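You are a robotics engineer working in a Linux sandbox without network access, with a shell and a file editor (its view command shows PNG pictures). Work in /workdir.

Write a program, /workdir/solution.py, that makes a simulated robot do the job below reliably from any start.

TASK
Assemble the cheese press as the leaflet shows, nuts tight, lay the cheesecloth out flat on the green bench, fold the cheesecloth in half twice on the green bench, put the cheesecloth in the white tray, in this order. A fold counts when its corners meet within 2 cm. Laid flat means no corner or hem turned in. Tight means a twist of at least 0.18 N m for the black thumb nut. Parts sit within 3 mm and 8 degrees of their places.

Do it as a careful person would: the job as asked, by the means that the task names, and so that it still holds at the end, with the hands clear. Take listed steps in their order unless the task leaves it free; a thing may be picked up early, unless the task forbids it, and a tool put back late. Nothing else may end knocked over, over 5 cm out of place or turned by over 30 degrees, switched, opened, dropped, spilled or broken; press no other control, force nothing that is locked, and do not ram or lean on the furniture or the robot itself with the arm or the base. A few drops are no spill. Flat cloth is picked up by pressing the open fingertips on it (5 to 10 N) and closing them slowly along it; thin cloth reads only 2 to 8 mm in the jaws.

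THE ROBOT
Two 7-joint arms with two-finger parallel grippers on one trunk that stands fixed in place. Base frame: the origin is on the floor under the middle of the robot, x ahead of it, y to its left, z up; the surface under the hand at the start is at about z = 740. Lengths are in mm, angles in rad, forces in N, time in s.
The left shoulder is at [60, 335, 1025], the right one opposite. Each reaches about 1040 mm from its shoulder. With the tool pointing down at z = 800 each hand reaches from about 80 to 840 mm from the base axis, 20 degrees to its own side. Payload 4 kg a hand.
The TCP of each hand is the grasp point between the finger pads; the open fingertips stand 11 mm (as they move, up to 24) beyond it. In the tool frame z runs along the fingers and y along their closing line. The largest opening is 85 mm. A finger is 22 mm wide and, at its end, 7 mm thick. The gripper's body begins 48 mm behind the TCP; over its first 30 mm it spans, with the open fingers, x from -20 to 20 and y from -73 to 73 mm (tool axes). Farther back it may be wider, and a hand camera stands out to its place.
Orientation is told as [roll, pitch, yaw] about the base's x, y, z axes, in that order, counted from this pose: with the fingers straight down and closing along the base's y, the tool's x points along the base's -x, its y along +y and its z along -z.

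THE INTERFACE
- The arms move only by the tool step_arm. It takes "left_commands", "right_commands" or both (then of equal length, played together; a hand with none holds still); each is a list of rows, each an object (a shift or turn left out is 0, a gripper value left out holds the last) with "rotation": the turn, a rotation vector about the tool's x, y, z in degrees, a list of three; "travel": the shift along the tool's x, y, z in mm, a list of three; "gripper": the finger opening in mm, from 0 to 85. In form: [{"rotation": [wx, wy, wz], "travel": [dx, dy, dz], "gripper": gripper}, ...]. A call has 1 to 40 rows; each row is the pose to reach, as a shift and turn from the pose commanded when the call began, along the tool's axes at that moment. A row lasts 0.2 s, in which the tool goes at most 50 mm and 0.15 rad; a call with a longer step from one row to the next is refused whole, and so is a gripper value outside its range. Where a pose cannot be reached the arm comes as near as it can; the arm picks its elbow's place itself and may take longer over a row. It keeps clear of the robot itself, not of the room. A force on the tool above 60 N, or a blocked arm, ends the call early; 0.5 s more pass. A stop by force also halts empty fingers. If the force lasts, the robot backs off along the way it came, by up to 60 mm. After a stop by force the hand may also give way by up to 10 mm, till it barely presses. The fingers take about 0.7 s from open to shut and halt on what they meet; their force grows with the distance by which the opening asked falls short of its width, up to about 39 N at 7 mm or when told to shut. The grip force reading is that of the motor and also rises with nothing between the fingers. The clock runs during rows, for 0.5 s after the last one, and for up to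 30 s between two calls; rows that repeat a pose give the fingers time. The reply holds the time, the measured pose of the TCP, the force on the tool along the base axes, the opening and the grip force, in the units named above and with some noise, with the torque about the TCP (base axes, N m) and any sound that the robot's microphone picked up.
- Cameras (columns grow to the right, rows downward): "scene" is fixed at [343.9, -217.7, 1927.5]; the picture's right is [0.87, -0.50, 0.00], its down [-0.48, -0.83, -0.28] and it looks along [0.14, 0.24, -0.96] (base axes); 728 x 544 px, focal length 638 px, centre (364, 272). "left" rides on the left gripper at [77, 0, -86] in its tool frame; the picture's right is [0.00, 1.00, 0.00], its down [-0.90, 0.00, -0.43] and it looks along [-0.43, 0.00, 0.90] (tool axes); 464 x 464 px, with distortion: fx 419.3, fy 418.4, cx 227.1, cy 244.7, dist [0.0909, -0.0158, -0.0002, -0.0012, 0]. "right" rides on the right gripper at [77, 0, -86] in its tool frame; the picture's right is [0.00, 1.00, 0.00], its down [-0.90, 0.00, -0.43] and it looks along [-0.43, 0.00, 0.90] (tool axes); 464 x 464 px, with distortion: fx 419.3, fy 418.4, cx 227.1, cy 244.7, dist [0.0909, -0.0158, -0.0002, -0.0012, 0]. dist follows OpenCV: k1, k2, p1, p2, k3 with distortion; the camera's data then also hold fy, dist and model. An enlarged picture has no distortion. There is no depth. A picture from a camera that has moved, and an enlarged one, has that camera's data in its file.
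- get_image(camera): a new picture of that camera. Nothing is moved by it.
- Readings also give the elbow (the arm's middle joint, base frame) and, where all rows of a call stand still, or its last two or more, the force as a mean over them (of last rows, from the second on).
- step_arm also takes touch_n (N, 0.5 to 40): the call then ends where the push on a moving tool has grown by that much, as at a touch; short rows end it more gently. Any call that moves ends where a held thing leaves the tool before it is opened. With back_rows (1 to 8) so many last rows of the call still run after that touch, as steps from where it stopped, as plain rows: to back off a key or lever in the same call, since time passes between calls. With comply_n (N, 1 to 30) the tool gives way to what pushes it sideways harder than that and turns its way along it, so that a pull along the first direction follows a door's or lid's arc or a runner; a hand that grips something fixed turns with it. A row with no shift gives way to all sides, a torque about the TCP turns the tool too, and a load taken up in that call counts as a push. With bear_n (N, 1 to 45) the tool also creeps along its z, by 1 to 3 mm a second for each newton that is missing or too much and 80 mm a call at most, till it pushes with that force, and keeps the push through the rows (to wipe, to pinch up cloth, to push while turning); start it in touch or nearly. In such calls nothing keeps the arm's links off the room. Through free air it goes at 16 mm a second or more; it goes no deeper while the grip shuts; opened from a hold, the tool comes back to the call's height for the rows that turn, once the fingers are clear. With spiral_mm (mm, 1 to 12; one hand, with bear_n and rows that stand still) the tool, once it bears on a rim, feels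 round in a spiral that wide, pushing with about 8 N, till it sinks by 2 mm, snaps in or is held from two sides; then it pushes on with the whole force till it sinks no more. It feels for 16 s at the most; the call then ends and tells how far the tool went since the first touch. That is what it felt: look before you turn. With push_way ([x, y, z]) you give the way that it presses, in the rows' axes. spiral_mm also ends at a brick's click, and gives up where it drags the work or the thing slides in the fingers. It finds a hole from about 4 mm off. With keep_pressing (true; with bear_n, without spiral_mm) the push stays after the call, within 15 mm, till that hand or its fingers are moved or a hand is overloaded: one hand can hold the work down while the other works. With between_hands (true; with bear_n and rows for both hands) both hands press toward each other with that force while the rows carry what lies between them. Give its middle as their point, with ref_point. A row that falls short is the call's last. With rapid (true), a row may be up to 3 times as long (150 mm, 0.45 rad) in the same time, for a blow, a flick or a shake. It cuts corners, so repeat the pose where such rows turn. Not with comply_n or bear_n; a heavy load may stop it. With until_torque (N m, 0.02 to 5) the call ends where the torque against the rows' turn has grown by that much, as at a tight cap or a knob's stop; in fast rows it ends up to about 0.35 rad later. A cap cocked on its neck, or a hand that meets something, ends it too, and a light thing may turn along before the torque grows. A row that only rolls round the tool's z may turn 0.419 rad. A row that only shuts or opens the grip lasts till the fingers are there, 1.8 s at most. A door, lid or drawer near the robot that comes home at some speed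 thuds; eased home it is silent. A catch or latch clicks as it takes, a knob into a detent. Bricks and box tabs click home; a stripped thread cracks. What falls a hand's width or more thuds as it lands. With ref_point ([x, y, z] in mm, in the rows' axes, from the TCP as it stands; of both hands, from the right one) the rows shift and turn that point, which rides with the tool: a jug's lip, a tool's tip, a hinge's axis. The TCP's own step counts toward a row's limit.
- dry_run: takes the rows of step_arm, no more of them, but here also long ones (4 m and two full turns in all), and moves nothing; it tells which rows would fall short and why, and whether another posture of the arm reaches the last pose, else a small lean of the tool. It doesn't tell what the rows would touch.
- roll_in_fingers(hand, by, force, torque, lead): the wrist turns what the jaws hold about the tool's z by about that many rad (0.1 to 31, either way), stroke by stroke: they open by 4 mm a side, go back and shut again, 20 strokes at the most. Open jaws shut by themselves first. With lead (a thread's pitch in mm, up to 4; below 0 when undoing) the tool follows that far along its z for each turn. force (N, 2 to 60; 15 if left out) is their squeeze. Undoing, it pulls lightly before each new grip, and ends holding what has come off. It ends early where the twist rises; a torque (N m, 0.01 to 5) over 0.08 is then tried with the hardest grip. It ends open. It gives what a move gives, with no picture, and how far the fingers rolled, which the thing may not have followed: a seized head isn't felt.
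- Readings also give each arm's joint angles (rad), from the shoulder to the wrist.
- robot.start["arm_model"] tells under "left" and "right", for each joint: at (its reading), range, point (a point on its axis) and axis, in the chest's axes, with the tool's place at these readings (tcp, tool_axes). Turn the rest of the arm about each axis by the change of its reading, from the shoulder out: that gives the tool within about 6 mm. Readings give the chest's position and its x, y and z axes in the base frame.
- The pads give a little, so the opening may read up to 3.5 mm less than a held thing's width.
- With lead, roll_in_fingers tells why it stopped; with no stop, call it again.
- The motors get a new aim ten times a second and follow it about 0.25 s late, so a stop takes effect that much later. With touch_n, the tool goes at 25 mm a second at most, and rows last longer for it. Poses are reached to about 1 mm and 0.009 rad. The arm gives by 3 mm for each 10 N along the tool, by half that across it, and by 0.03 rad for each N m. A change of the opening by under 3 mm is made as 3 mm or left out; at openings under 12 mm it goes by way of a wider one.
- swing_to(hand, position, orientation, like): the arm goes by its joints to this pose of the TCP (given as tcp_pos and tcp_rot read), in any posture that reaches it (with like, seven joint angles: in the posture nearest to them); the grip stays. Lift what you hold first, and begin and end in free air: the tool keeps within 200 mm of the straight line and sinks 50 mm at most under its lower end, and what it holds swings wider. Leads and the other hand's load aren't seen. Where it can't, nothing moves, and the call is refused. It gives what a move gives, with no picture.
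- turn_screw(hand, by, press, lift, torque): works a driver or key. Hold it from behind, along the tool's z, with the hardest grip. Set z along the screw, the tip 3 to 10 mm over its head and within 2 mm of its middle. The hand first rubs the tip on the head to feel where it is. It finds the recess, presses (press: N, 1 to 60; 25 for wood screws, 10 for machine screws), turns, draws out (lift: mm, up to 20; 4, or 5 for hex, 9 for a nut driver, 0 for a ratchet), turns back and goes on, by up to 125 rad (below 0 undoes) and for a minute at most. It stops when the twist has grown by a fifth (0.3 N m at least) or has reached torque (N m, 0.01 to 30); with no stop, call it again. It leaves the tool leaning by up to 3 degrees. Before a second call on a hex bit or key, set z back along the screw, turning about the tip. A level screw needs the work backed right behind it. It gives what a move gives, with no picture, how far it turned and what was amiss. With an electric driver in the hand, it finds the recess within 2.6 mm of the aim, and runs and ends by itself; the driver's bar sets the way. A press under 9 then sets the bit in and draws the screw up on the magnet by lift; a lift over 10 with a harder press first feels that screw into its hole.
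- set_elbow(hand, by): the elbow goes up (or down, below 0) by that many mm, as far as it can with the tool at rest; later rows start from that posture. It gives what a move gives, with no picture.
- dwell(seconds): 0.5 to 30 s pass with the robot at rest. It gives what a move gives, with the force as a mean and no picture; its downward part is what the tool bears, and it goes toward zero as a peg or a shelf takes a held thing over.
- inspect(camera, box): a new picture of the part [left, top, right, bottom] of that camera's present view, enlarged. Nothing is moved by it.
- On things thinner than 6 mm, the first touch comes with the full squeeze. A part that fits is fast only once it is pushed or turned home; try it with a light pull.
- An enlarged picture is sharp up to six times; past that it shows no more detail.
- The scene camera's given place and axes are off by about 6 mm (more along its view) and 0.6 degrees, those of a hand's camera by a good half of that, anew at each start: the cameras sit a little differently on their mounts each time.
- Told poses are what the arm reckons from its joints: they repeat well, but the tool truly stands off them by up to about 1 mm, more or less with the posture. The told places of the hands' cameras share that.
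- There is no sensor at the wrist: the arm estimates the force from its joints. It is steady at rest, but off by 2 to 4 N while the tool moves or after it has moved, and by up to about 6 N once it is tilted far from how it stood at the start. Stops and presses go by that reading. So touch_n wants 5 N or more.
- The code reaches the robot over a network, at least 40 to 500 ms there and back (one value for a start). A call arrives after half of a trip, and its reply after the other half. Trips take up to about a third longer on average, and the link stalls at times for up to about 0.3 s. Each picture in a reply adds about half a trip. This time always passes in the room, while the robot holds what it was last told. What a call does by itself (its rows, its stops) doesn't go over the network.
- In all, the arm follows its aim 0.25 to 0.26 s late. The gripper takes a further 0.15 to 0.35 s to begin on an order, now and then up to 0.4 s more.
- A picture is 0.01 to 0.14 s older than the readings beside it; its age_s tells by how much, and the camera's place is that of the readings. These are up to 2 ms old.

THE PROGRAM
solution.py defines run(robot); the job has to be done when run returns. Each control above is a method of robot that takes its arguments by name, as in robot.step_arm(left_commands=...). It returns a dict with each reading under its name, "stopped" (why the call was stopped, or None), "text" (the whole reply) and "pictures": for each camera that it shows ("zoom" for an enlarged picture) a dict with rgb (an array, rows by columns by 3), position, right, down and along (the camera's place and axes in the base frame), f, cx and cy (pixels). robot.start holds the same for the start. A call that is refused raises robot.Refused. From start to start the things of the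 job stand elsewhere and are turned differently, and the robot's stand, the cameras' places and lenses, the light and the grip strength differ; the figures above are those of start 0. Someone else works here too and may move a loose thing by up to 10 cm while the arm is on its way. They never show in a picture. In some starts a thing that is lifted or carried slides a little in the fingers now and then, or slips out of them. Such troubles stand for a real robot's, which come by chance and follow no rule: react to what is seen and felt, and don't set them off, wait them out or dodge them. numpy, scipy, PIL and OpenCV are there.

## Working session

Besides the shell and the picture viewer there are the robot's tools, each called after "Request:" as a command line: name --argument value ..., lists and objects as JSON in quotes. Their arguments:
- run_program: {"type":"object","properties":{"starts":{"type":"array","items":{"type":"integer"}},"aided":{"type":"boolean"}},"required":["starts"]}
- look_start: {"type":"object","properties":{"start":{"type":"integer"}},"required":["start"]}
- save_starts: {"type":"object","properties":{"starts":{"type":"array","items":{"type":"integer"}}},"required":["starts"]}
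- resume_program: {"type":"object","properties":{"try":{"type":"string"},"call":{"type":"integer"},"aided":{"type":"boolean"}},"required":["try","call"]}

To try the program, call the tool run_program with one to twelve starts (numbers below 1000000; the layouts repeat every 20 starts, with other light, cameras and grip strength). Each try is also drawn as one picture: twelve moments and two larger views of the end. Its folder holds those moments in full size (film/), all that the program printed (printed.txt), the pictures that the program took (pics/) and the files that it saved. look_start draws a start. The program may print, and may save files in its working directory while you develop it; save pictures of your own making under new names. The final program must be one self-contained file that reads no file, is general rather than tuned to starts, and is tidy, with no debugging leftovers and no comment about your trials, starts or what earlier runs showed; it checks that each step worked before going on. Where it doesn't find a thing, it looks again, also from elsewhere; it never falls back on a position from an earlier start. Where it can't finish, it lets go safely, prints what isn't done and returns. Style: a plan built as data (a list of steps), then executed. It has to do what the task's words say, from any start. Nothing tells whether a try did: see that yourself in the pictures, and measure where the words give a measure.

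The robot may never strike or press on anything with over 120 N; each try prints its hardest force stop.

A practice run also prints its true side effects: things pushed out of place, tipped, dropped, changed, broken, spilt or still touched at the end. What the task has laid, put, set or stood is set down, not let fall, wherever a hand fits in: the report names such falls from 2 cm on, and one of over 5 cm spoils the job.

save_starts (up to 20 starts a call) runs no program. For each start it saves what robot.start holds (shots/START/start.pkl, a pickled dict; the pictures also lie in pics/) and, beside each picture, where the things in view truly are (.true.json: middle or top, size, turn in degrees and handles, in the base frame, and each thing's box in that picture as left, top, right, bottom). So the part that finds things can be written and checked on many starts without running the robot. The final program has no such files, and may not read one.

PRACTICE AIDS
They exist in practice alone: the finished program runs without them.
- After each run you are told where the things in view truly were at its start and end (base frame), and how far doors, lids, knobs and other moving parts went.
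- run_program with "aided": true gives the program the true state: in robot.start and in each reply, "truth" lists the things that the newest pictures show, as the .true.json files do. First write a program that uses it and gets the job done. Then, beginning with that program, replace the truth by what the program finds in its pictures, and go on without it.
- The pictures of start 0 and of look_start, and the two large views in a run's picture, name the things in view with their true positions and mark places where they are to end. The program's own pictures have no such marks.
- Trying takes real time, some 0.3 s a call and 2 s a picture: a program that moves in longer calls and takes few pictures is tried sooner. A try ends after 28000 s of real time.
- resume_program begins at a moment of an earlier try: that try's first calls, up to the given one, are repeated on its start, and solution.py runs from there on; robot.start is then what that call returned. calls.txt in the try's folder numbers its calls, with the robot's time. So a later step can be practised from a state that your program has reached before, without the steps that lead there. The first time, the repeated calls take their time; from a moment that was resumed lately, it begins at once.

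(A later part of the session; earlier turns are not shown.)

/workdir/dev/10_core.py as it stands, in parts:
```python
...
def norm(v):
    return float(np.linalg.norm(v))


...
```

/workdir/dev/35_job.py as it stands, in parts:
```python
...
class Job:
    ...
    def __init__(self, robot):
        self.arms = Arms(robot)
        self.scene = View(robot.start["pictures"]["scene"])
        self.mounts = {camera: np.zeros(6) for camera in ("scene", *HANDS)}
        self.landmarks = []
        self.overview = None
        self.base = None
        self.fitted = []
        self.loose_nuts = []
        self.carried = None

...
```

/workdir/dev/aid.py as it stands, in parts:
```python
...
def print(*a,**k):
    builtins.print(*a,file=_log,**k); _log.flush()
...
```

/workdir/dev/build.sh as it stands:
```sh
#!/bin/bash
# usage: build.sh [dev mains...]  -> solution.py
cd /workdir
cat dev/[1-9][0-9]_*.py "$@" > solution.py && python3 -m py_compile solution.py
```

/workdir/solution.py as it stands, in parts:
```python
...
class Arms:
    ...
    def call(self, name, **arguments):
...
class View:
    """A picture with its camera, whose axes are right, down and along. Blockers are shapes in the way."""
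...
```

```bash
cd /workdir; cat dev/aid.py dev/trace.py dev/main_p3.py dev/main_p4.py dev/cl.py dev/main_c10.py dev/tools.py dev/show.py; ls runs | tail -20
```

```text
import pickle
from PIL import Image
np.set_printoptions(precision=1,suppress=True,linewidth=200)
def proj(c,P):
    d=np.asarray(P,float)-c['position']; z=d@c['along']
    return np.stack([c['cx']+c['f']*(d@c['right'])/z,c['cy']+c['f']*(d@c['down'])/z],-1)
def things(T):
    if isinstance(T,dict): T=T.get('scene',T)
    if isinstance(T,dict): T=T['things']
    return T
def thing(r,n):
    return [t for t in things(r['truth']) if t['name']==n]
_k=[0]
def snap(g,name,c,half=220,z=760):
    sc=g.robot.start['pictures']['scene'] if 'scene' in g.robot.start['pictures'] else SC[0]
    P=np.array([[c[0]+a*half,c[1]+b*half,z] for a in(-1,1) for b in(-1,1)]); u=proj(sc,P)
    box=np.clip([*u.min(0),*u.max(0)],0,[728,544,728,544])
    r=g.call('inspect',camera='scene',box=[int(x) for x in box])
    _k[0]+=1; Image.fromarray(r['pictures']['zoom']['rgb']).save(f's{_k[0]:02d}_{name}.png')
    return r
SC=[None]
def hsnap(g,name,h):
    r=g.call('get_image',camera=h)
    _k[0]+=1; Image.fromarray(r['pictures'][h]['rgb']).save(f's{_k[0]:02d}_{name}.png')
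    return r
def state(g,tag,hands=HANDS):
    print(tag,'t',g.reading['time_s'],*[f"{h[0]}: {g.tool(h).p} F{g.force(h)} gap {g.gap(h)} grip {g.reading[h+'_grasp_force']}" for h in hands], g.reading['stopped'] or '')
import os,re
def startno():
    m=re.search(r'start(\d+)',os.getcwd()); return int(m.group(1)) if m else -1
def cloth(r):
    c=thing(r,'cheesecloth')
    if not c: print('no cloth'); return None
    c=c[0]; print('   cloth',np.array(c['own_corners']).astype(int).tolist(),'top',c['top_z'],'open',c['lies_open']); return np.array(c['own_corners'])
import builtins
_log=open('log.txt','a')
def print(*a,**k):
    builtins.print(*a,file=_log,**k); _log.flush()
_call=Arms.call
def _logged(self,name,**k):
    try: r=_call(self,name,**k)
    except Trouble as e:
        print('  !!',e); raise
    self.ncall=getattr(self,'ncall',0)+1
    if 'left_tcp_pos' in r:
        extra=[l for l in r['text'].split('\n') if not re.match(r'(left_|right_|chest|time_s|(left|right) joints allow)',l)]
        extra=[l.split('; the commanded')[0] for l in extra if 'as much as was asked' not in l and 'amount asked' not in l and not l.startswith('picture')]
        if extra: print(f'  #{self.ncall} {name}:',' | '.join(extra)[:400])
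        if any('short' in l for l in extra): print('     q',np.array(r['left_joint angles']).round(2).tolist(),np.array(r['right_joint angles']).round(2).tolist())
    return r
Arms.call=_logged
import functools,traceback,time
def fmt(v):
    if isinstance(v,Frame): return f"F{v.p.round(1)}y{math.degrees(v.yaw):.1f}t{math.degrees(v.tilt):.1f}"
    if isinstance(v,Pose): return f"P{v.p.round(1)}y{v.yaw:.2f}l{norm(v.lean):.2f}"
    if isinstance(v,(Part,)): return v.kind.name
    if isinstance(v,Kind): return v.name
    if isinstance(v,(float,np.floating)): return f'{v:.2f}'
    if isinstance(v,(tuple,list)): return '('+', '.join(fmt(x) for x in v[:4])+')'
    if isinstance(v,(Job,View,Arms,dict)): return '.'
    return str(v)[:60]
J=[None]
def save(name,im):
    _k[0]+=1; Image.fromarray(im).save(f's{_k[0]:03d}_{name}.jpg',quality=90)
def draw(name,view,items):
    im=cv2.resize(view.rgb,None,fx=1.5,fy=1.5,interpolation=cv2.INTER_CUBIC)
    for shape,fr in items:
        for u in visible_edges(view,shape,fr)[1]: cv2.circle(im,(int(((u[0]+.5)*1.5-.5)*16),int(((u[1]+.5)*1.5-.5)*16)),20,(0,255,255),-1,cv2.LINE_AA,4)
    save(name,im)
def traced(name,after=None,owner=None,quiet=False):
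    f=getattr(owner,name) if owner else globals()[name]
    @functools.wraps(f)
    def w(*a,**k):
        try: r=f(*a,**k)
        except Trouble as e:
            print(f'{name} TROUBLE {e}'); raise
        x=after(r,*a,**k) if after else ''
        if not quiet: print(f"[{J[0].arms.reading['time_s']:.0f}s #{J[0].arms.ncall}] {name}({','.join(fmt(v) for v in a if fmt(v)!='.')}) -> {fmt(r)} {x or ''}")
        return r
    setattr(owner,name,w) if owner else globals().__setitem__(name,w)
_init=Job.__init__
def _i(self,robot): _init(self,robot); J[0]=self; self.arms.ncall=0
Job.__init__=_i
def _keep(name,o):
    if os.environ.get('KEEP','1')=='1': pickle.dump(o,open(f'k{_k[0]:03d}_{name}.pkl','wb'))
_look=Job.look
def _lk(self,hand):
    v=_look(self,hand); return v
traced('find_nearby',lambda r,v,k,*a: draw('near_'+k.name,v,[(k.shape,r[0])]))
traced('find_from_afar')
traced('sight_base',lambda r,j,v,**k: (draw('base',v,[(BASE.shape,j.base)]), f'{fmt(j.base)} a={agreement([v],BASE.shape,j.base):.2f}')[1])
def _sh(r,j,v):
    b=v.blockers.pop(); draw('held',v,[b]); a=agreement([v],*b); v.blockers.append(b); return f'{fmt(j.carried[1])} axis{np.degrees(j.carried[1].R[:2,2])} a={a:.2f}'
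traced('sight_held',_sh)
traced('find_base',lambda r,j: f"{fmt(j.base)} mount {j.mounts['left'][:3]} {np.degrees(j.mounts['left'][3:]).round(2).tolist()}")
traced('take',lambda r,j,*a: f"held {fmt(j.carried[1])} gap {j.arms.gap('left')}")
traced('set_down'); traced('check_seat',lambda r,j,p,x: r[0] is not None and f'off {(j.base@Frame(vec(x,0,p.seat))).local(r[0].p)}')
traced('lower',lambda r,a,h,*x,**k:f'{a.tool(h).p}',Arms); traced('settle',lambda r,a,h,p:f'err {a.tool(h).p-p.p}',Arms)
def stroke(g,angle,step,**k):
    P=g.aim['left']; n=math.ceil(angle/step); y0=Pose.of(g.tool('left'),P.yaw).yaw
    st=g.play({'left':[Pose(P.p-UP*1.25*a/(2*PI),P.yaw-a,P.lean) for a in np.arange(1,n+1)*angle/n]},**k)
    got=y0-Pose.of(g.tool('left'),P.yaw-(angle/2 if st else angle)).yaw
    if st: g.aim['left'].yaw=y0-got
    print(f"  stroke {angle:.2f} got {got:.2f} t {g.reading['time_s']} p {g.tool('left').p} F {g.force('left')} T {g.reading['left_ft_torque']} q7 {g.joints('left')[6]} gap {g.gap('left')}",(st or '')[:70]); return got,st
def wind(job,x,z,total,limit,step=.4,**k):
    g=job.arms; done=0; rod=job.base.place(vec(x,0,0))
    g.travel('left',Pose(at_height(rod,BENCH+z+5+23),easy_yaw('left',rod)),height=940,grip=46); q=g.joints('left')[6]; y0=g.aim['left'].yaw+q+2.6
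    while done<total-.05:
        P=Pose(at_height(rod,BENCH+z+5+23-1.25*done/(2*PI)),g.aim['left'].yaw); n=max(1,math.ceil(abs(y0-P.yaw)/.41))
        g.play({'left':[P]*2+[Pose(P.p,P.yaw+(y0-P.yaw)*(i+1)/n) for i in range(n)]},[44]*(n+2)); g.settle('left',Pose(P.p,y0)); g.grip('left',0); print('  shut T',g.reading['left_ft_torque'],g.force('left'))
        got,st=stroke(g,min(5.2,total-done),step,until_torque=limit,**k); done+=got
        if st: break
    return done
def run(robot):
  job=Job(robot); g=job.arms
  try:
    find_base(job)
    for p in (HOOP_PART,FOLLOWER_PART,BAR_PART): install(job,p)
    for x in (-ROD_X,ROD_X): install(job,NUT_PART,x)
    print('CALL',g.ncall)
    for x,total in ((-ROD_X,32),(ROD_X,60)):
        d=wind(job,x,124,total,.15); print('wound',d)
        if x>0:
            for i in range(8):
                if g.joints('left')[6]>2.8: break
                stroke(g,.15,.05,bear_n=15)
        let_go(job,NUT_PART); check_seat(job,NUT_PART,x)
  except Trouble as e: print('END',e)
def stroke(g,angle,step,rest=0,**k):
    P=g.aim['left']; n=math.ceil(angle/step-1e-6); y0=Pose.of(g.tool('left'),P.yaw).yaw
    path=[Pose(P.p-UP*1.25*a/(2*PI),P.yaw-a,P.lean) for a in np.arange(1,n+1)*angle/n]
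    st=g.play({'left':path+path[-1:]*rest},**k)
    got=y0-Pose.of(g.tool('left'),P.yaw-(angle/2 if st else angle)).yaw
    if st: g.aim['left'].yaw=y0-got
    T=[g.call('dwell',seconds=.5)['left_ft_torque'][2] for _ in range(2)] if rest else ''
    print(f"  stroke {got:.2f} t {g.reading['time_s']:.0f} p {g.tool('left').p} F {g.force('left')} T {g.reading['left_ft_torque'][2]} {T} gap {g.gap('left')}",(st or '')[:50]); return got,st
def regrip(g,P,y0):
    n=max(1,math.ceil(abs(y0-P.yaw)/.41))
    g.play({'left':[P]*2+[Pose(P.p,P.yaw+(y0-P.yaw)*(i+1)/n) for i in range(n)]},[44]*(n+2)); g.grip('left',0); print('  shut T',g.reading['left_ft_torque'][2])
def wind(job,x,z,total):
    g=job.arms; done=0; rod=job.base.place(vec(x,0,0))
    g.travel('left',Pose(at_height(rod,BENCH+z+5+23),easy_yaw('left',rod)),height=940,grip=46); q=g.joints('left')[6]; y0=g.aim['left'].yaw+q+2.7
    while done<total-.05:
        regrip(g,Pose(at_height(rod,BENCH+z+5+23-1.25*done/(2*PI)),g.aim['left'].yaw),y0)
        got,st=stroke(g,min(5.2,total-done),.41,until_torque=.5); done+=got
        if st: break
    return done,y0,rod
def run(robot):
  job=Job(robot); g=job.arms; job.base=Frame(vec(626.8,291,740),about_z(math.radians(91.8))); job.mounts['left']=np.r_[-.7,2.5,-.7,np.radians([-.25,-.13,-.26])]
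  job.fitted=[(HOOP_PART,0),(FOLLOWER_PART,0),(BAR_PART,0)]
  try:
    wind(job,-ROD_X,124,35); let_go(job,NUT_PART); check_seat(job,NUT_PART,-ROD_X)
    d,y0,rod=wind(job,ROD_X,124,26); print('CALL',g.ncall,y0,rod)
    over=0
    for k in range(4):
        regrip(g,Pose(at_height(rod,BENCH+117+5+23),g.aim['left'].yaw),y0); T0=g.reading['left_ft_torque'][2]
        for i in range(13):
            stroke(g,.4,.1,1,bear_n=15)
            if g.reading['left_ft_torque'][2]-T0>.3: over+=1
            if over>3: break
        if over>3: break
    let_go(job,NUT_PART); check_seat(job,NUT_PART,ROD_X); check_seat(job,NUT_PART,-ROD_X)
  except Trouble as e: print('END',e)
def tip(gap): return float(np.interp(gap,[0,20,40,60,85],[24.3,23.8,22.2,18.8,11]))
def low(P,gap):
    th=norm(P.lean); return tip(gap)*math.cos(th)+11*math.sin(th)
def pinch(g,spots,opening,need=1.2,thick=0,force=7,floor=BENCH):
  for attempt in range(2):
    P0=next(iter(spots.values()))[0]; z=floor+low(P0,opening)+thick
    way={'push_way':(P0.frame.R.T@-UP).tolist()} if norm(P0.lean)>.05 else {}
    g.move_both({h:[p.at(805),p.at(z+8),p.at(z+4),p.at(z+1)] for h,(p,d) in spots.items()},grip=opening)
    g.play({h:[p.at(z+1)]*4 for h,(p,d) in spots.items()},bear_n=force,**way)
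    gaps=list(np.linspace(opening,14,5)[1:])+[0,0,0,0]
    g.play({h:[g.aim[h].shifted(d*(opening-w)/2) for w in gaps] for h,(p,d) in spots.items()},gaps,bear_n=force,**way); print('shut',[g.gap(h) for h in spots])
    spots={h:(p.shifted(d*5),d) for h,(p,d) in spots.items() if g.gap(h)<need}
    if not spots: return
    for h in spots: g.move(h,g.aim[h].at(790),grip=opening); hsnap(g,'missed',h)
def park(g,hands=HANDS):
    g.move_both({h:[g.aim[h].at(900),Pose(vec(330,450*SIDE[h],1000),g.aim[h].yaw)] for h in hands})
def letgo(g,D,wide=55,extra=0,**k):
    gaps=list(np.linspace(14,wide,5))+[wide]
    g.play({h:[g.aim[h].shifted(d*(w/2+extra*(w-14)/(wide-14))) for w in gaps] for h,d in D.items()},gaps,**k)
def outline(r):
    V=View(r['pictures']['zoom']); F=V.tints(1.2); u=F[...,0]
    bench=np.median(F[(u<np.percentile(u,40))],0); G=F-bench
    m=cleaned((G[...,1]<-.15)&(-G[...,1]>.62*G[...,0]),5)
    return V.on_level(contours_of(m)[0],743)
def extremes(O,d,e): return np.array([O[np.argmax(O@(a*d+b*e))] for a,b in((1,-1),(1,1),(-1,1),(-1,-1))])

def spot(h,corner,d,s,want=PI,hem=4,lean=np.zeros(3),out=-2,opening=38):
    yaw=nearest_yaw(heading(d),want,PI); return Pose(corner+d*hem+s*(out+opening/2),yaw,lean),s
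def route(*L): return {h:[l[h] for l in L] for h in HANDS}
W=238
def line(x,z,w=W,lean=0): return {h:Pose(vec(x,35+SIDE[h]*w/2,z),PI,vec(0,-lean,0)) for h in HANDS}
def spread(g,K,end=280):
    nl,nr=K[2],K[3]
    e=unit(at_height(nl-nr,0)); f=vec(e[1],-e[0],0)
    S={'left':spot('left',nl,turned(UP*.2)@f,turned(UP*.2)@-e),'right':spot('right',nr,f,e)}
    g.move_both({h:[S[h][0].at(1000)] for h in HANDS})
    pinch(g,S,38)
    g.move_both({h:[g.aim[h].at(800)] for h in HANDS},speed=100)
    g.move_both(route(line(330,900,W-10),line(480,1085),line(640,1085,W,.2)),speed=200,rest=1)
    g.move_both(route(line(640,1060,W,.2),line(end+100,810),line(end+50,777),line(end,775)),speed=150,rest=1)
def reachable(h,P,limit=715):
    for a in np.arange(0,1.2,.03):
        Q=Pose(P.p,P.yaw,P.lean+a*np.cross(UP,unit(at_height(shoulder(h)-P.p,0))))
        if norm(Q.p-310*Q.frame.R[:,2]-shoulder(h))<limit: return Q
    return Q
def way(g): 
    P=g.aim['left']; return {'push_way':(P.frame.R.T@-UP).tolist()} if norm(P.lean)>.05 else {}
def drag(g,D,n=5,f=3):
    g.play({h:[g.aim[h]]*2+[g.aim[h].shifted(D[h]*(i+1)/n) for i in range(n)] for h in HANDS},bear_n=f,**way(g))
def run(robot):
    g=Arms(robot); n=startno(); v=(n//20-1)%7
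    o1,o2,op,rel,dr=[(22,25,38,8,50),(25,30,38,8,50),(28,20,38,8,50),(31,35,38,8,50),(34,28,38,8,50),(37,32,38,8,50),(30,38,44,8,50)][v]
    print('variant',o1,o2,op,rel,dr)
    K=cloth(robot.start); mid=vec(460,45,760); X,Y=vec(1,0,0),vec(0,1,0); tray=thing(robot.start,'white tray')[0]
    def lay(end,d,turn,O,floor=BENCH,dr=dr):
        A=dict(g.aim); z0=floor+low(A['left'],0); M=(A['left'].p+A['right'].p)/2
        def at(P,h,turn=turn): return {k:reachable(k,Pose(at_height(P+about_z(turn)@(A[k].p-M),z0+h),A[k].yaw+turn,about_z(turn)@A[k].lean)) for k in HANDS}
        g.move_both(route(at(M,25,0),at(M,200,0),at(end+d*(150+dr),200)),speed=130,rest=2); hsnap(g,'hang','left')
        g.move_both(route(at(end+d*(150+dr),165),at(end+d*(20+dr*.6),45),at(end+d*12,rel+4),at(end,rel)),speed=120,rest=1)
        letgo(g,O,op+8)
    spread(g,K,320); g.move_both(route(line(315,767)),speed=80); letgo(g,{h:Y*SIDE[h] for h in HANDS},46); drag(g,{h:-X*25 for h in HANDS})
    park(g); r=snap(g,'flat',mid,220); K=cloth(r); O=outline(r)
    off=(K-extremes(O,X,Y)).mean(0); O=O+off
    fr,fl,nl,nr=K; print('hem',norm(nl-nr))
    e=unit(at_height(fl-fr,0)); d=vec(e[1],-e[0],0)
    def edge(O,p,t,n):
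        near=O[np.abs((O-p)@t)<12]; return p+n*(((near-p)@n).max())
    S={'left':spot('left',edge(O,(fl+nl)/2+d*o1,d,e),d,-e,hem=0,opening=op,out=-3),'right':spot('right',edge(O,(fr+nr)/2+d*o1,d,-e),d,e,hem=0,opening=op,out=-3)}
    g.move_both({h:[S[h][0].at(900)] for h in HANDS})
    pinch(g,S,op); hsnap(g,'p1','left')
    lay(vec(370,35,0),d,0,{h:e*SIDE[h] for h in HANDS})
    park(g); r=snap(g,'fold1',mid,190); K=cloth(r); print('miss',(K[3]-K[0])[:2],(K[2]-K[1])[:2])
    O=outline(r)+off; TH=.38
    def scissor(h,corner,d,s,hem,out=-3):
        return spot(h,corner,d,s,PI+SIDE[h]*PI/2,hem,TH*np.cross(UP,e*SIDE[h]),out,op)
    c=K.mean(0)-d*77-e*o2
    S={'left':scissor('left',edge(O,c,e,-d),e,d,0),'right':scissor('right',edge(O,c,e,d),e,-d,0)}
    g.move_both({h:[S[h][0].at(930).shifted(e*60*SIDE[h]),S[h][0].at(860)] for h in HANDS})
    pinch(g,S,op,thick=2); hsnap(g,'p2','left'); hsnap(g,'p2','right')
    lay(at_height(c,0)+e*80,-e,0,{h:-d*SIDE[h] for h in HANDS})
    park(g); r=snap(g,'fold2',c,150); K=cloth(r); print('spread',max(norm((a-b)[:2]) for a in K for b in K))
    O=outline(r)+off; Q=extremes(O,d,e)
    T=vec(*tray['centre']); ty=math.radians(tray['yaw'])
    a=along(nearest_yaw(ty,heading(-e),PI/2)); b=np.cross(UP,a); dy=wrap(heading(a)-heading(-e))
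    c=edge(O,c,d,e)-e*14
    S={'left':scissor('left',edge(O,c-e*8,e,-d),e,d,0),'right':scissor('right',edge(O,c-e*8,e,d),e,-d,0)}
    g.move_both({h:[S[h][0].at(930).shifted(e*60*SIDE[h]),S[h][0].at(860)] for h in HANDS})
    pinch(g,S,op,thick=5); hsnap(g,'p3','left'); hsnap(g,'p3','right')
    lay(at_height(T-a*62,0),a,dy,{h:-b*SIDE[h] for h in HANDS},744,0)
    park(g); K=cloth(snap(g,'tray',T,150)); print('spread',max(norm((a-b)[:2]) for a in K for b in K))
import pickle,glob,numpy as np,cv2,sys,os
from PIL import Image
def lib():
    src=''.join(open(f).read() for f in sorted(glob.glob('/workdir/dev/[1-9][0-9]_*.py')))
    import types
    m=types.ModuleType('sol'); sys.modules['sol']=m; open('/tmp/sol_lib.py','w').write(src); exec(compile(src,'/tmp/sol_lib.py','exec'),m.__dict__); return m
def data(n,run='005'): return pickle.load(open(glob.glob(f'/workdir/runs/{run}_start{n}/data.pkl')[0],'rb'))
STARTS=[20,21,22,23,24,25,26,27,28,29,32,35]
def sheet(ims,cols,name,w=1600,labels=None):
    h0=max(i.shape[0] for i in ims); w0=max(i.shape[1] for i in ims)
    out=[]
    for k,i in enumerate(ims):
        if i.ndim==2: i=np.dstack([i]*3)
        o=np.zeros((h0,w0,3),np.uint8); o[:i.shape[0],:i.shape[1]]=i[...,:3]
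        if labels: cv2.putText(o,str(labels[k]),(5,int(22*w0*cols/w)+2),0,.7*w0*cols/w,(255,0,255),2)
        out.append(o)
    while len(out)%cols: out.append(out[0]*0)
    im=np.vstack([np.hstack(out[k:k+cols]) for k in range(0,len(out),cols)])
    if im.shape[1]!=w: im=cv2.resize(im,(w,int(im.shape[0]*w/im.shape[1])),interpolation=cv2.INTER_AREA if im.shape[1]>w else cv2.INTER_CUBIC)
    Image.fromarray(im).save(f'/workdir/v/{name}.png')
def topview(c,x0,x1,y0,y1,z,res):
    X,Y=np.meshgrid(np.arange(x1,x0,-res),np.arange(y1,y0,-res),indexing='ij')
    d=np.stack([X,Y,X*0+z],-1)-c['position']; w=d@c['along']
    return cv2.remap(c['rgb'],(c['cx']+c['f']*(d@c['right'])/w).astype('f4'),(c['cy']+c['f']*(d@c['down'])/w).astype('f4'),cv2.INTER_LINEAR)
def overlay(S,view,items,scale=2,box=None):
    im=cv2.resize(view.rgb,None,fx=scale,fy=scale,interpolation=cv2.INTER_CUBIC)
    for shape,fr in items:
        for u in S.visible_edges(view,shape,fr)[1]:
            cv2.circle(im,(int(((u[0]+.5)*scale-.5)*16),int(((u[1]+.5)*scale-.5)*16)),18,(0,255,255),-1,cv2.LINE_AA,4)
    if box is not None:
        c=view.pixels(items[0][1].place([0,0,items[0][0].face/2])); p=box*scale; im=np.pad(im,((p,p),(p,p),(0,0)))
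        u,v=np.clip((c*scale).astype(int),0,[im.shape[1]-2*p,im.shape[0]-2*p]); im=im[v:v+2*p,u:u+2*p]
    return im
def hview(S,c,mount=np.zeros(6),gap=85): return S.View(c,mount,[(S.fingers(gap),S.Frame(*c['tool']))])
def tr(D,n): return [t for t in D['truth'] if t['name']==n]
import sys; sys.path.insert(0,'/workdir/dev')
from tools import *
run=sys.argv[1]; pat=sys.argv[2] if len(sys.argv)>2 else 's[0-9]*.png'; cols=int(sys.argv[3]) if len(sys.argv)>3 else 4; w=int(sys.argv[4]) if len(sys.argv)>4 else 1600
fs=[f for p in pat.split(",") for f in sorted(glob.glob(f"/workdir/runs/{run}/{p}"),key=lambda f:(int(f.split("/")[3].split("start")[1]),f))]
sheet([np.array(Image.open(f).convert('RGB')) for f in fs],cols,'a',w,labels=[f.split('/')[3].split('start')[1]+' '+os.path.basename(f)[:-4] for f in fs])
015_start155
015_start35
015_start55
015_start75
015_start95
016_start115
016_start135
016_start155
016_start35
016_start55
016_start75
016_start95
017_start102
017_start82
018_start82
019_start40
019_start45
019_start49
019_start56
020_start56
```

```bash
cd /workdir; python3 - <<'E'
import re
p='dev/35_job.py'; s=open(p).read()
s=s.replace('''        self.scene = View(robot.start["pictures"]["scene"])
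''','''        self.scene = View(self.arms.call("get_image", camera="scene")["pictures"]["scene"])
''')
open(p,'w').write(s)
E
dev/build.sh dev/aid.py dev/trace.py dev/main_p4.py; python3 -c "import ast;ast.parse(open('solution.py').read())"
```

```text
(no output)
```

Request:
resume_program --try "019_start56" --call 120

```text
start 56: the program ran to its end; ended at 708 s after 201 calls; force stops 0; side effects: none; picture: runs/021_start56/film.png
truly, at the start (base frame, mm): cheese press base middle [620.0, 285.0, 810.0], turned -95.0 degrees; cheese hoop middle [362.0, 386.0, 775.0], turned -10.0 degrees; wooden follower middle [378.0, 273.0, 784.0], turned -89.0 degrees; press bar middle [267.0, 331.0, 766.0], turned -89.0 degrees; black thumb nut middle [274.0, 191.0, 757.0], turned -89.0 degrees; black thumb nut middle [386.0, 178.0, 757.0], turned 67.0 degrees; cheesecloth middle [482.0, 20.0, 748.0], its own corners [[615.0, -100.0, 741.0], [625.0, 99.0, 741.0], [332.0, 100.0, 741.0], [369.0, -115.0, 741.0]], 59% lying open; green bench top [613.0, -120.0, 740.0], turned -90.0 degrees; cloth tray top [455.0, -320.0, 744.0], turned -83.0 degrees; press parts board middle [338.0, 298.0, 748.0], turned -89.0 degrees; white tray middle [455.0, -320.0, 755.0], turned -83.0 degrees
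truly, at the end (base frame, mm): cheese press base middle [741.0, 370.0, 810.0], turned -29.0 degrees; cheese hoop middle [742.0, 369.0, 789.0], turned -53.0 degrees; wooden follower middle [742.0, 368.0, 804.0], turned -108.0 degrees; press bar middle [741.0, 370.0, 848.0], turned -30.0 degrees; black thumb nut middle [804.0, 335.0, 866.0], turned 128.0 degrees; cheesecloth middle [482.0, 20.0, 748.0], its own corners [[615.0, -100.0, 741.0], [625.0, 99.0, 741.0], [332.0, 100.0, 741.0], [369.0, -115.0, 741.0]], 59% lying open; green bench top [613.0, -120.0, 740.0], turned -90.0 degrees; cloth tray top [455.0, -320.0, 744.0], turned -83.0 degrees; cheese press leaflet middle [901.0, 84.0, 873.0], turned -93.0 degrees
```

```bash
cd /workdir; cat runs/021*/log.txt | cut -c1-220
```

```text
  shut T 0.16
  stroke 5.20 t 281 p [628.5 219.5 891.3] F [-0.1 -2.5  0.7] T 0.17  gap 32.1 
  shut T 0.18
  stroke 5.20 t 294 p [628.5 219.5 890.6] F [-2.2 -1.   0.3] T 0.19  gap 32.1 
  shut T 0.12
  stroke 5.21 t 308 p [628.4 218.8 889.1] F [-1.8 -3.   0.1] T 0.29  gap 31.6 
  shut T 0.37
  stroke 5.20 t 321 p [628.2 218.9 888.2] F [-2.2 -1.7 -0.3] T 0.17  gap 31.6 
  shut T 0.21
  stroke 5.20 t 334 p [628.5 218.6 887.1] F [-1.9 -5.3  0.5] T 0.15  gap 31.2 
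  shut T 0.05
  stroke 5.20 t 347 p [628.8 218.2 886.4] F [-1.9 -4.9 -0.6] T 0.21  gap 30.8 
  shut T 0.15
  stroke 3.79 t 359 p [628.6 217.7 885.7] F [-2.  -5.2 -0.2] T 0.19  gap 30.8 
[365s #26] sight_base() -> True F[627.2 289.2 740. ]y91.4t0.0 a=0.74
[365s #26] find_nearby(nut,F[629.1 217.2 864. ]y91.4t0.0,25) -> (F[629.8 217.1 857.4]y0.8t4.0, 0.77) 
[365s #26] check_seat(nut,-72.00) -> (F[629.8 217.1 857.4]y0.8t4.0, False) off [-0.2 -0.7 -6.6]
  shut T 0.1
  stroke 5.20 t 380 p [624.9 362.4 891.4] F [-2.8 -0.1  0.2] T 0.11  gap 30.8 
  shut T 0.31
  stroke 5.20 t 393 p [625.6 362.3 890.7] F [-3.3  1.1 -0.8] T 0.21  gap 31.2 
  shut T 0.17
  stroke 5.20 t 407 p [624.9 362.5 889.4] F [-3.1  1.8 -0.2] T 0.07  gap 31.2 
  shut T 0.25
  stroke 5.20 t 420 p [625.6 362.4 888.5] F [-1.1  0.9 -1.3] T 0.17  gap 31.2 
  shut T 0.21
  stroke 5.19 t 433 p [624.9 362.6 887.4] F [-1.8  0.7 -0.2] T 0.15  gap 31.2 
CALL 42 5.489903355732478 [625.4 361.2 740. ]
  shut T 0.23
  stroke 0.40 t 446 p [624.5 361.4 884.9] F [-5.6 -1.1 15.3] T 0.24 [0.27, 0.24] gap 31.2 
  stroke 0.40 t 450 p [624.1 361.4 884.8] F [-8.1 -0.8 15.4] T 0.28 [0.22, 0.28] gap 31.2 
  stroke 0.40 t 455 p [623.8 361.6 884.8] F [-8.2 -1.7 16.7] T 0.15 [0.19, 0.15] gap 31.2 
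  stroke 0.40 t 460 p [623.5 361.8 884.7] F [-7.9  0.8 15.8] T 0.16 [0.2, 0.16] gap 31.2 
  stroke 0.40 t 464 p [623.4 362.2 884.8] F [-9.2 -1.3 15.3] T 0.23 [0.2, 0.23] gap 31.2 
  stroke 0.40 t 469 p [623.4 362.7 884.6] F [-7.2 -1.7 13.7] T 0.03 [0.02, 0.03] gap 31.2 
  stroke 0.40 t 474 p [623.5 362.9 884.2] F [-7.1 -0.9 15.4] T 0.1 [0.12, 0.1] gap 31.2 
  stroke 0.40 t 478 p [623.9 363.2 884. ] F [-7.9  1.3 14.4] T 0.05 [0.04, 0.05] gap 31.2 
  stroke 0.40 t 483 p [624.5 363.5 883.8] F [-6.1  1.3 12.6] T 0.26 [0.27, 0.26] gap 30.8 
  stroke 0.40 t 488 p [625.  363.4 883.6] F [-9.  -1.  15.8] T 0.12 [0.14, 0.12] gap 30.8 
  stroke 0.40 t 492 p [625.3 363.2 883.4] F [-4.5  0.4 16.4] T 0.12 [0.13, 0.12] gap 30.8 
  stroke 0.40 t 497 p [625.6 363.  883.2] F [-5.3  0.4 15.3] T 0.22 [0.22, 0.22] gap 30.8 
  stroke 0.40 t 502 p [625.9 362.6 883.1] F [-4.6  0.7 13.7] T 0.14 [0.13, 0.14] gap 30.8 
  shut T 0.17
  stroke 0.39 t 515 p [625.3 360.9 879.8] F [-2.2 -1.3 16.9] T 0.22 [0.22, 0.22] gap 30.8 
  stroke 0.40 t 520 p [624.3 360.6 879.7] F [-7.1 -0.9 15.3] T 0.2 [0.21, 0.2] gap 30.8 
  stroke 0.40 t 524 p [623.7 360.8 879.7] F [-9.7 -1.1 16.8] T 0.27 [0.36, 0.27] gap 30.8 
  stroke 0.40 t 529 p [623.2 361.3 879.7] F [-8.5 -2.5 13.9] T 0.32 [0.34, 0.32] gap 30.8 
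  stroke 0.40 t 534 p [623.  362.3 879.7] F [-7.3 -0.2 14.9] T 0.34 [0.38, 0.34] gap 30.8 
  stroke 0.39 t 538 p [623.3 363.1 879.5] F [-9.2  0.9 15.5] T 0.28 [0.35, 0.28] gap 30.8 
  stroke 0.40 t 543 p [623.8 363.6 879.5] F [-6.7  1.4 14.8] T 0.37 [0.33, 0.37] gap 30.8 
  stroke 0.39 t 548 p [624.3 364.1 879.5] F [-5.7  2.2 14.1] T 0.4 [0.4, 0.4] gap 30.8 
  stroke 0.40 t 553 p [624.9 364.4 879.6] F [-4.   3.6 15.4] T 0.28 [0.31, 0.28] gap 30.8 
  stroke 0.41 t 557 p [625.4 364.2 879.3] F [-5.5  3.  15.3] T 0.21 [0.2, 0.21] gap 30.8 
  stroke 0.39 t 562 p [625.9 364.1 879.3] F [-2.1  2.5 15.7] T 0.48 [0.47, 0.48] gap 30.8 
  stroke 0.40 t 567 p [626.3 363.8 879.5] F [-2.5  3.9 15.1] T 0.29 [0.29, 0.29] gap 30.8 
  stroke 0.40 t 571 p [626.7 363.3 879.5] F [-1.6  2.1 14.4] T 0.37 [0.4, 0.37] gap 30.8 
  shut T 0.18
  stroke 0.39 t 584 p [624.5 358.8 879.5] F [-4.2 -0.9 16.3] T 0.23 [0.24, 0.23] gap 31.6 
  stroke 0.40 t 589 p [625.2 358.9 879.6] F [-3.9 -1.4 14.8] T 0.26 [0.26, 0.26] gap 31.6 
  stroke 0.39 t 594 p [625.7 358.8 879.6] F [-1.  -0.8 15.1] T 0.34 [0.38, 0.34] gap 31.6 
  stroke 0.39 t 598 p [626.5 358.5 879.6] F [ 0.  -1.5 16.4] T 0.24 [0.25, 0.24] gap 31.6 
  stroke 0.40 t 603 p [626.9 357.9 879.5] F [ 0.7 -1.1 13.4] T 0.19 [0.19, 0.19] gap 31.6 
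  stroke 0.40 t 608 p [627.1 357.2 879.4] F [ 0.9 -4.  15.2] T 0.21 [0.2, 0.21] gap 31.6 
  stroke 0.40 t 612 p [626.3 356.6 879.4] F [-1.2 -2.4 16.7] T 0.31 [0.38, 0.31] gap 31.2 
  stroke 0.40 t 617 p [625.9 356.4 879.4] F [-2.5 -3.7 15.2] T 0.28 [0.28, 0.28] gap 31.2 
  stroke 0.41 t 622 p [625.4 356.4 879.6] F [-2.3 -4.6 14.6] T 0.17 [0.2, 0.17] gap 31.2 
  stroke 0.39 t 626 p [625.1 356.4 879.5] F [-4.9 -1.8 15.1] T 0.29 [0.3, 0.29] gap 31.2 
  stroke 0.40 t 631 p [624.8 356.6 879.3] F [-3.9 -3.4 15.5] T 0.32 [0.3, 0.32] gap 30.8 
  stroke 0.40 t 636 p [624.7 356.9 879.3] F [-3.1 -2.5 12.6] T 0.32 [0.3, 0.32] gap 30.8 
  stroke 0.40 t 640 p [624.6 357.1 879.1] F [-3.6 -2.  17.2] T 0.2 [0.23, 0.2] gap 30.8 
  shut T 0.07
  stroke 0.40 t 654 p [624.2 362.3 852.3] F [-0.8 -1.3  1.8] T 0.28 [0.27, 0.28] gap 0.0 
  stroke 0.40 t 658 p [624.  362.2 831.4] F [-3.  -1.6  1.1] T 0.06 [0.04, 0.06] gap 0.0 
  stroke 0.40 t 663 p [623.  360.7 811.5] F [-4.  -4.7  2.9] T 0.3 [0.29, 0.3] gap 0.0 
  stroke 0.40 t 668 p [622.  361.9 795.5] F [-4.3 -1.8  2.8] T 0.33 [0.33, 0.33] gap 0.0 
  stroke 0.39 t 672 p [622.2 363.6 786.5] F [-7.4 -2.6 10.9] T 0.54 [0.53, 0.54] gap 0.0 
  stroke 0.38 t 677 p [622.3 365.4 786.6] F [-8.8  0.6 15.6] T 0.93 [0.94, 0.93] gap 0.0 
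  stroke 0.40 t 682 p [624.4 368.1 786.3] F [-7.5  3.2 17.7] T 0.86 [0.87, 0.86] gap 0.0 
[688s #192] sight_base() -> False F[627.2 289.2 740. ]y91.4t0.0 a=0.11
[693s #194] find_from_afar(base,[500. 270. 740.],340) -> (F[737.4 390.5 740. ]y-29.3t0.0) 
[700s #196] find_nearby(base,F[737.4 390.5 740. ]y-29.3t0.0,45) -> (F[741.8 368.9 739.6]y-29.3t0.0, 0.51) 
[700s #196] find_base() -> None F[741.8 368.9 739.6]y150.7t0.0 mount [-0.7  2.5 -0.7] [-0.25, -0.13, -0.26]
[704s #198] sight_base() -> True F[741.8 368.8 740. ]y150.7t0.0 a=0.72
[704s #198] find_nearby(nut,F[679.  404.1 864. ]y150.7t0.0,25) -> (F[679.2 404.5 856.5]y0.0t1.1, 0.76) 
[704s #198] check_seat(nut,72.00) -> (F[679.2 404.5 856.5]y0.0t1.1, False) off [ 0.1 -0.4 -7.5]
[708s #200] sight_base() -> True F[741.2 368.6 740. ]y151.1t0.0 a=0.62
[708s #200] find_nearby(nut,F[804.2 333.8 864. ]y151.1t0.0,25) -> (F[804.7 334.1 857.5]y-0.0t2.4, 0.76) 
[708s #200] check_seat(nut,-72.00) -> (F[804.7 334.1 857.5]y-0.0t2.4, False) off [-0.3 -0.5 -6.5]
```

```bash
cd /workdir; ls runs/021_start56 runs/021_start56/film; sed -n '150,200p' runs/021_start56/calls.txt | cut -c1-200; grep -h "roll_in" runs/01[0-9]*/log.txt runs/00*/log.txt runs/00*/printed.txt 2>/dev/null | cut -c1-420 | head -12
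```

```text
runs/021_start56:
calls.txt
film
film.png
log.txt
pics
printed.txt
s001_base.jpg
s002_near_nut.jpg
s003_base.jpg
s004_near_base.jpg
s005_base.jpg
s006_near_nut.jpg
s007_base.jpg
s008_near_nut.jpg
solution.py

runs/021_start56/film:
00_265s.png
01_281s.png
02_321s.png
03_340s.png
04_380s.png
05_426s.png
06_476s.png
07_529s.png
08_587s.png
09_619s.png
10_688s.png
11_708s.png
150 374.6 s step_arm
151 379.9 s step_arm
152 386.0 s step_arm
153 388.2 s step_arm
154 393.4 s step_arm
155 399.5 s step_arm
156 401.6 s step_arm
157 406.8 s step_arm
158 413.1 s step_arm
159 415.3 s step_arm
160 420.4 s step_arm
161 426.5 s step_arm
162 428.2 s step_arm
163 433.3 s step_arm
164 439.0 s step_arm
165 440.7 s step_arm
166 442.7 s step_arm
167 444.1 s dwell
168 445.5 s dwell
169 447.4 s step_arm
170 448.8 s dwell
171 450.2 s dwell
172 452.0 s step_arm
173 453.4 s dwell
174 454.8 s dwell
175 456.7 s step_arm
176 458.1 s dwell
177 459.5 s dwell
178 461.5 s step_arm
179 462.9 s dwell
180 464.3 s dwell
181 466.2 s step_arm
182 467.5 s dwell
183 468.9 s dwell
184 470.9 s step_arm
185 472.2 s dwell
186 473.7 s dwell
187 475.6 s step_arm
188 477.0 s dwell
189 478.5 s dwell
190 480.4 s step_arm
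191 481.8 s dwell
192 483.1 s dwell
193 485.0 s step_arm
194 486.4 s dwell
195 487.8 s dwell
196 489.7 s step_arm
197 491.1 s dwell
198 492.5 s dwell
199 494.4 s step_arm
200 495.8 s dwell
  #55 roll_in_fingers: fingers rolled: 16.232 | strokes: 6
  #57 roll_in_fingers: fingers rolled: 12.392 | strokes: 5
  #59 roll_in_fingers: fingers rolled: 12.566 | strokes: 5
  #61 roll_in_fingers: fingers rolled: 12.566 | strokes: 5
  #63 roll_in_fingers: fingers rolled: 1.78 | strokes: 3 | stopped: the twist at the wrist rose to the torque asked for
  #54 roll_in_fingers: fingers rolled: 3.665 | strokes: 2 | stopped: the grip shut on nothing
  #56 roll_in_fingers: fingers rolled: 0.0 | strokes: 0 | stopped: the jaws are shut, and hold nothing
  #58 roll_in_fingers: fingers rolled: 0.0 | strokes: 0 | stopped: the jaws are shut, and hold nothing
  #60 roll_in_fingers: fingers rolled: 0.0 | strokes: 0 | stopped: the jaws are shut, and hold nothing
  #62 roll_in_fingers: fingers rolled: 0.0 | strokes: 0 | stopped: the jaws are shut, and hold nothing
  #75 roll_in_fingers: heard: thud | fingers rolled: 3.316 | strokes: 2 | stopped: the grip shut on nothing
  #77 roll_in_fingers: fingers rolled: 0.0 | strokes: 0 | stopped: the jaws are shut, and hold nothing
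```

View /workdir/runs/021_start56/film.png

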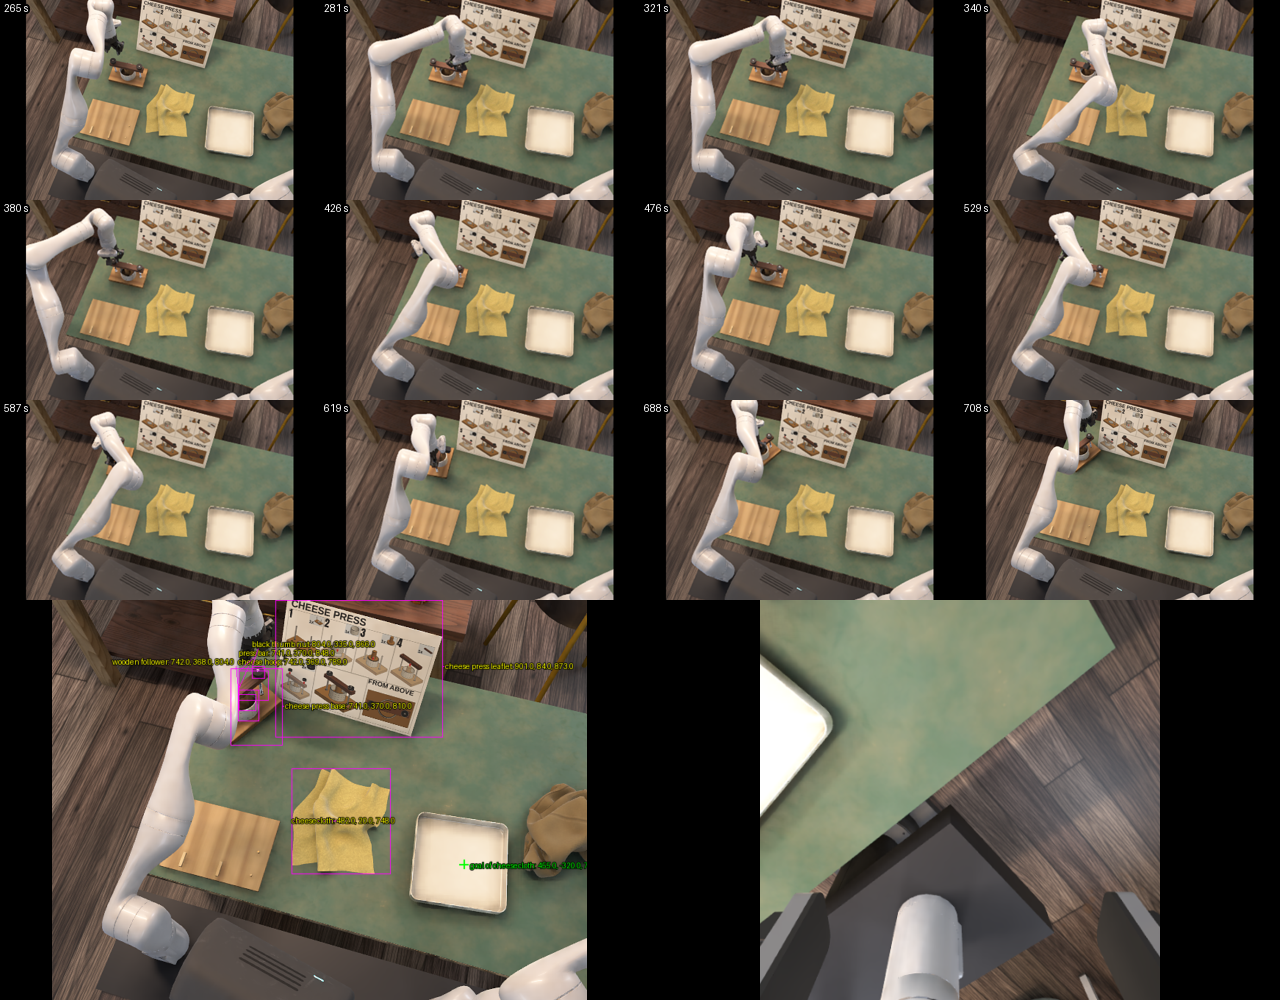

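```bash
cd /workdir; cat > /tmp/lay.py <<'E'
import json,glob,numpy as np
for n in range(20):
    f=glob.glob(f'shots/{n}/pics/*scene*.true.json')[0]; T=json.load(open(f)); T=T['things'] if isinstance(T,dict) else T
    g=lambda nm:[t for t in T if t['name']==nm]
    def c(t): return np.array(t.get('centre',t.get('middle',t.get('top'))))[:2]
    b=g('cheese press base')[0]; p=c(b); y=np.radians(b['yaw']); 
    d=np.array([np.cos(y),np.sin(y)]); rods=[p+d*72,p-d*72]
    bd=g('press parts board'); cl=g('cheesecloth')[0]; tr=g('white tray')[0]; lf=g('cheese press leaflet')
    print(n,'base',p,round(b['yaw']),'dR',int(np.linalg.norm(p-[60,-335])),'rodsL',[int(np.linalg.norm(r-[60,335])) for r in rods],'board',c(bd[0]) if bd else '', round(bd[0]['yaw']) if bd else '','cloth',c(cl),'tray',c(tr),'leaf',c(lf[0]) if lf else '', 'bench',c(g('green bench')[0]))
print(b,bd,cl)
E
python3 /tmp/lay.py
```

```text
0 base [691. 265.] 153 dR 870 rodsL [568, 702] board [450. 325.] -90 cloth [504. -19.] tray [ 678. -311.] leaf  bench [ 713. -120.]
1 base [638. 226.] -113 dR 805 rodsL [577, 607] board [392. 278.] -91 cloth [454. -79.] tray [ 523. -358.] leaf  bench [ 663. -170.]
2 base [597. 275.] -96 dR 812 rodsL [545, 544] board [354. 316.] -93 cloth [451.  38.] tray [ 566. -282.] leaf [893. 107.] bench [ 613. -120.]
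3 base [660. 356.] 41 dR 915 rodsL [657, 546] board [396. 364.] -87 cloth [492.  28.] tray [ 585. -265.] leaf  bench [663. -70.]
4 base [595. 347.] 71 dR 866 rodsL [564, 514] board [341. 327.] -92 cloth [427.  -9.] tray [ 564. -308.] leaf  bench [ 613. -120.]
5 base [585. 391.] 58 dR 895 rodsL [575, 486] board [359. 368.] -90 cloth [446.  37.] tray [ 532. -245.] leaf  bench [613. -70.]
6 base [635. 329.] 163 dR 878 rodsL [506, 644] board [400. 325.] -90 cloth [522.  -5.] tray [ 576. -262.] leaf  bench [ 663. -120.]
7 base [595. 396.] -108 dR 905 rodsL [512, 572] board [368. 346.] -99 cloth [403.  36.] tray [ 479. -266.] leaf [868.  34.] bench [613. -70.]
8 base [740. 286.] -23 dR 920 rodsL [750, 614] board [501. 289.] -92 cloth [646. -12.] tray [ 673. -318.] leaf  bench [ 763. -170.]
9 base [694. 291.] -84 dR 890 rodsL [651, 627] board [450. 325.] -90 cloth [608. -14.] tray [ 625. -311.] leaf  bench [ 713. -120.]
10 base [603. 394.] 67 dR 909 rodsL [584, 514] board [352. 365.] -88 cloth [499.  72.] tray [ 453. -253.] leaf  bench [613. -70.]
11 base [668. 334.] -9 dR 904 rodsL [679, 536] board [408. 320.] -90 cloth [467.   3.] tray [ 538. -322.] leaf  bench [ 663. -120.]
12 base [630. 204.] -85 dR 784 rodsL [610, 566] board [402. 207.] -86 cloth [ 525. -115.] tray [ 598. -360.] leaf  bench [ 663. -220.]
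13 base [640. 304.] -148 dR 862 rodsL [523, 641] board [383. 280.] -88 cloth [509. -70.] tray [ 595. -349.] leaf  bench [ 663. -170.]
14 base [592. 342.] -40 dR 861 rodsL [588, 479] board [349. 321.] -90 cloth [412.  29.] tray [ 527. -323.] leaf  bench [ 613. -120.]
15 base [602. 333.] 13 dR 860 rodsL [612, 472] board [350. 375.] -90 cloth [404.  48.] tray [ 527. -281.] leaf  bench [613. -70.]
16 base [620. 285.] -95 dR 835 rodsL [566, 566] board [338. 298.] -89 cloth [482.  20.] tray [ 455. -320.] leaf  bench [ 613. -120.]
17 base [593. 345.] -162 dR 863 rodsL [464, 602] board [342. 259.] -88 cloth [472.   1.] tray [ 472. -388.] leaf  bench [ 613. -170.]
18 base [626. 271.] -68 dR 829 rodsL [607, 539] board [386. 336.] -87 cloth [527.  39.] tray [ 518. -263.] leaf  bench [ 663. -120.]
19 base [690. 213.] 25 dR 834 rodsL [701, 584] board [443. 273.] -89 cloth [559. -65.] tray [ 576. -362.] leaf  bench [ 713. -170.]
{'name': 'cheese press base', 'centre': [690.0, 213.0, 810.0], 'size': [200.0, 120.0, 140.0], 'yaw': 25.0, 'tilt': 0, 'foot_top_z': [740.0, 880.0], 'box': [222, 142, 300, 246]} [{'name': 'press parts board', 'centre': [443.0, 273.0, 748.0], 'size': [270.0, 200.0, 17.0], 'yaw': -89.0, 'tilt': 0, 'foot_top_z': [740.0, 757.0], 'box': [154, 257, 287, 350]}] {'name': 'cheesecloth', 'centre': [559.0, -65.0, 751.0], 'corners': [[414.0, 25.0, 741.0], [436.0, -189.0, 741.0], [703.0, -154.0, 741.0], [705.0, 4.0, 741.0]], 'top_z': 802.0, 'own_corners': [[703.0, -154.0, 741.0], [705.0, 4.0, 741.0], [414.0, 25.0, 741.0], [436.0, -189.0, 741.0]], 'lies_open': 0.57, 'box': [325, 198, 432, 325]}
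```

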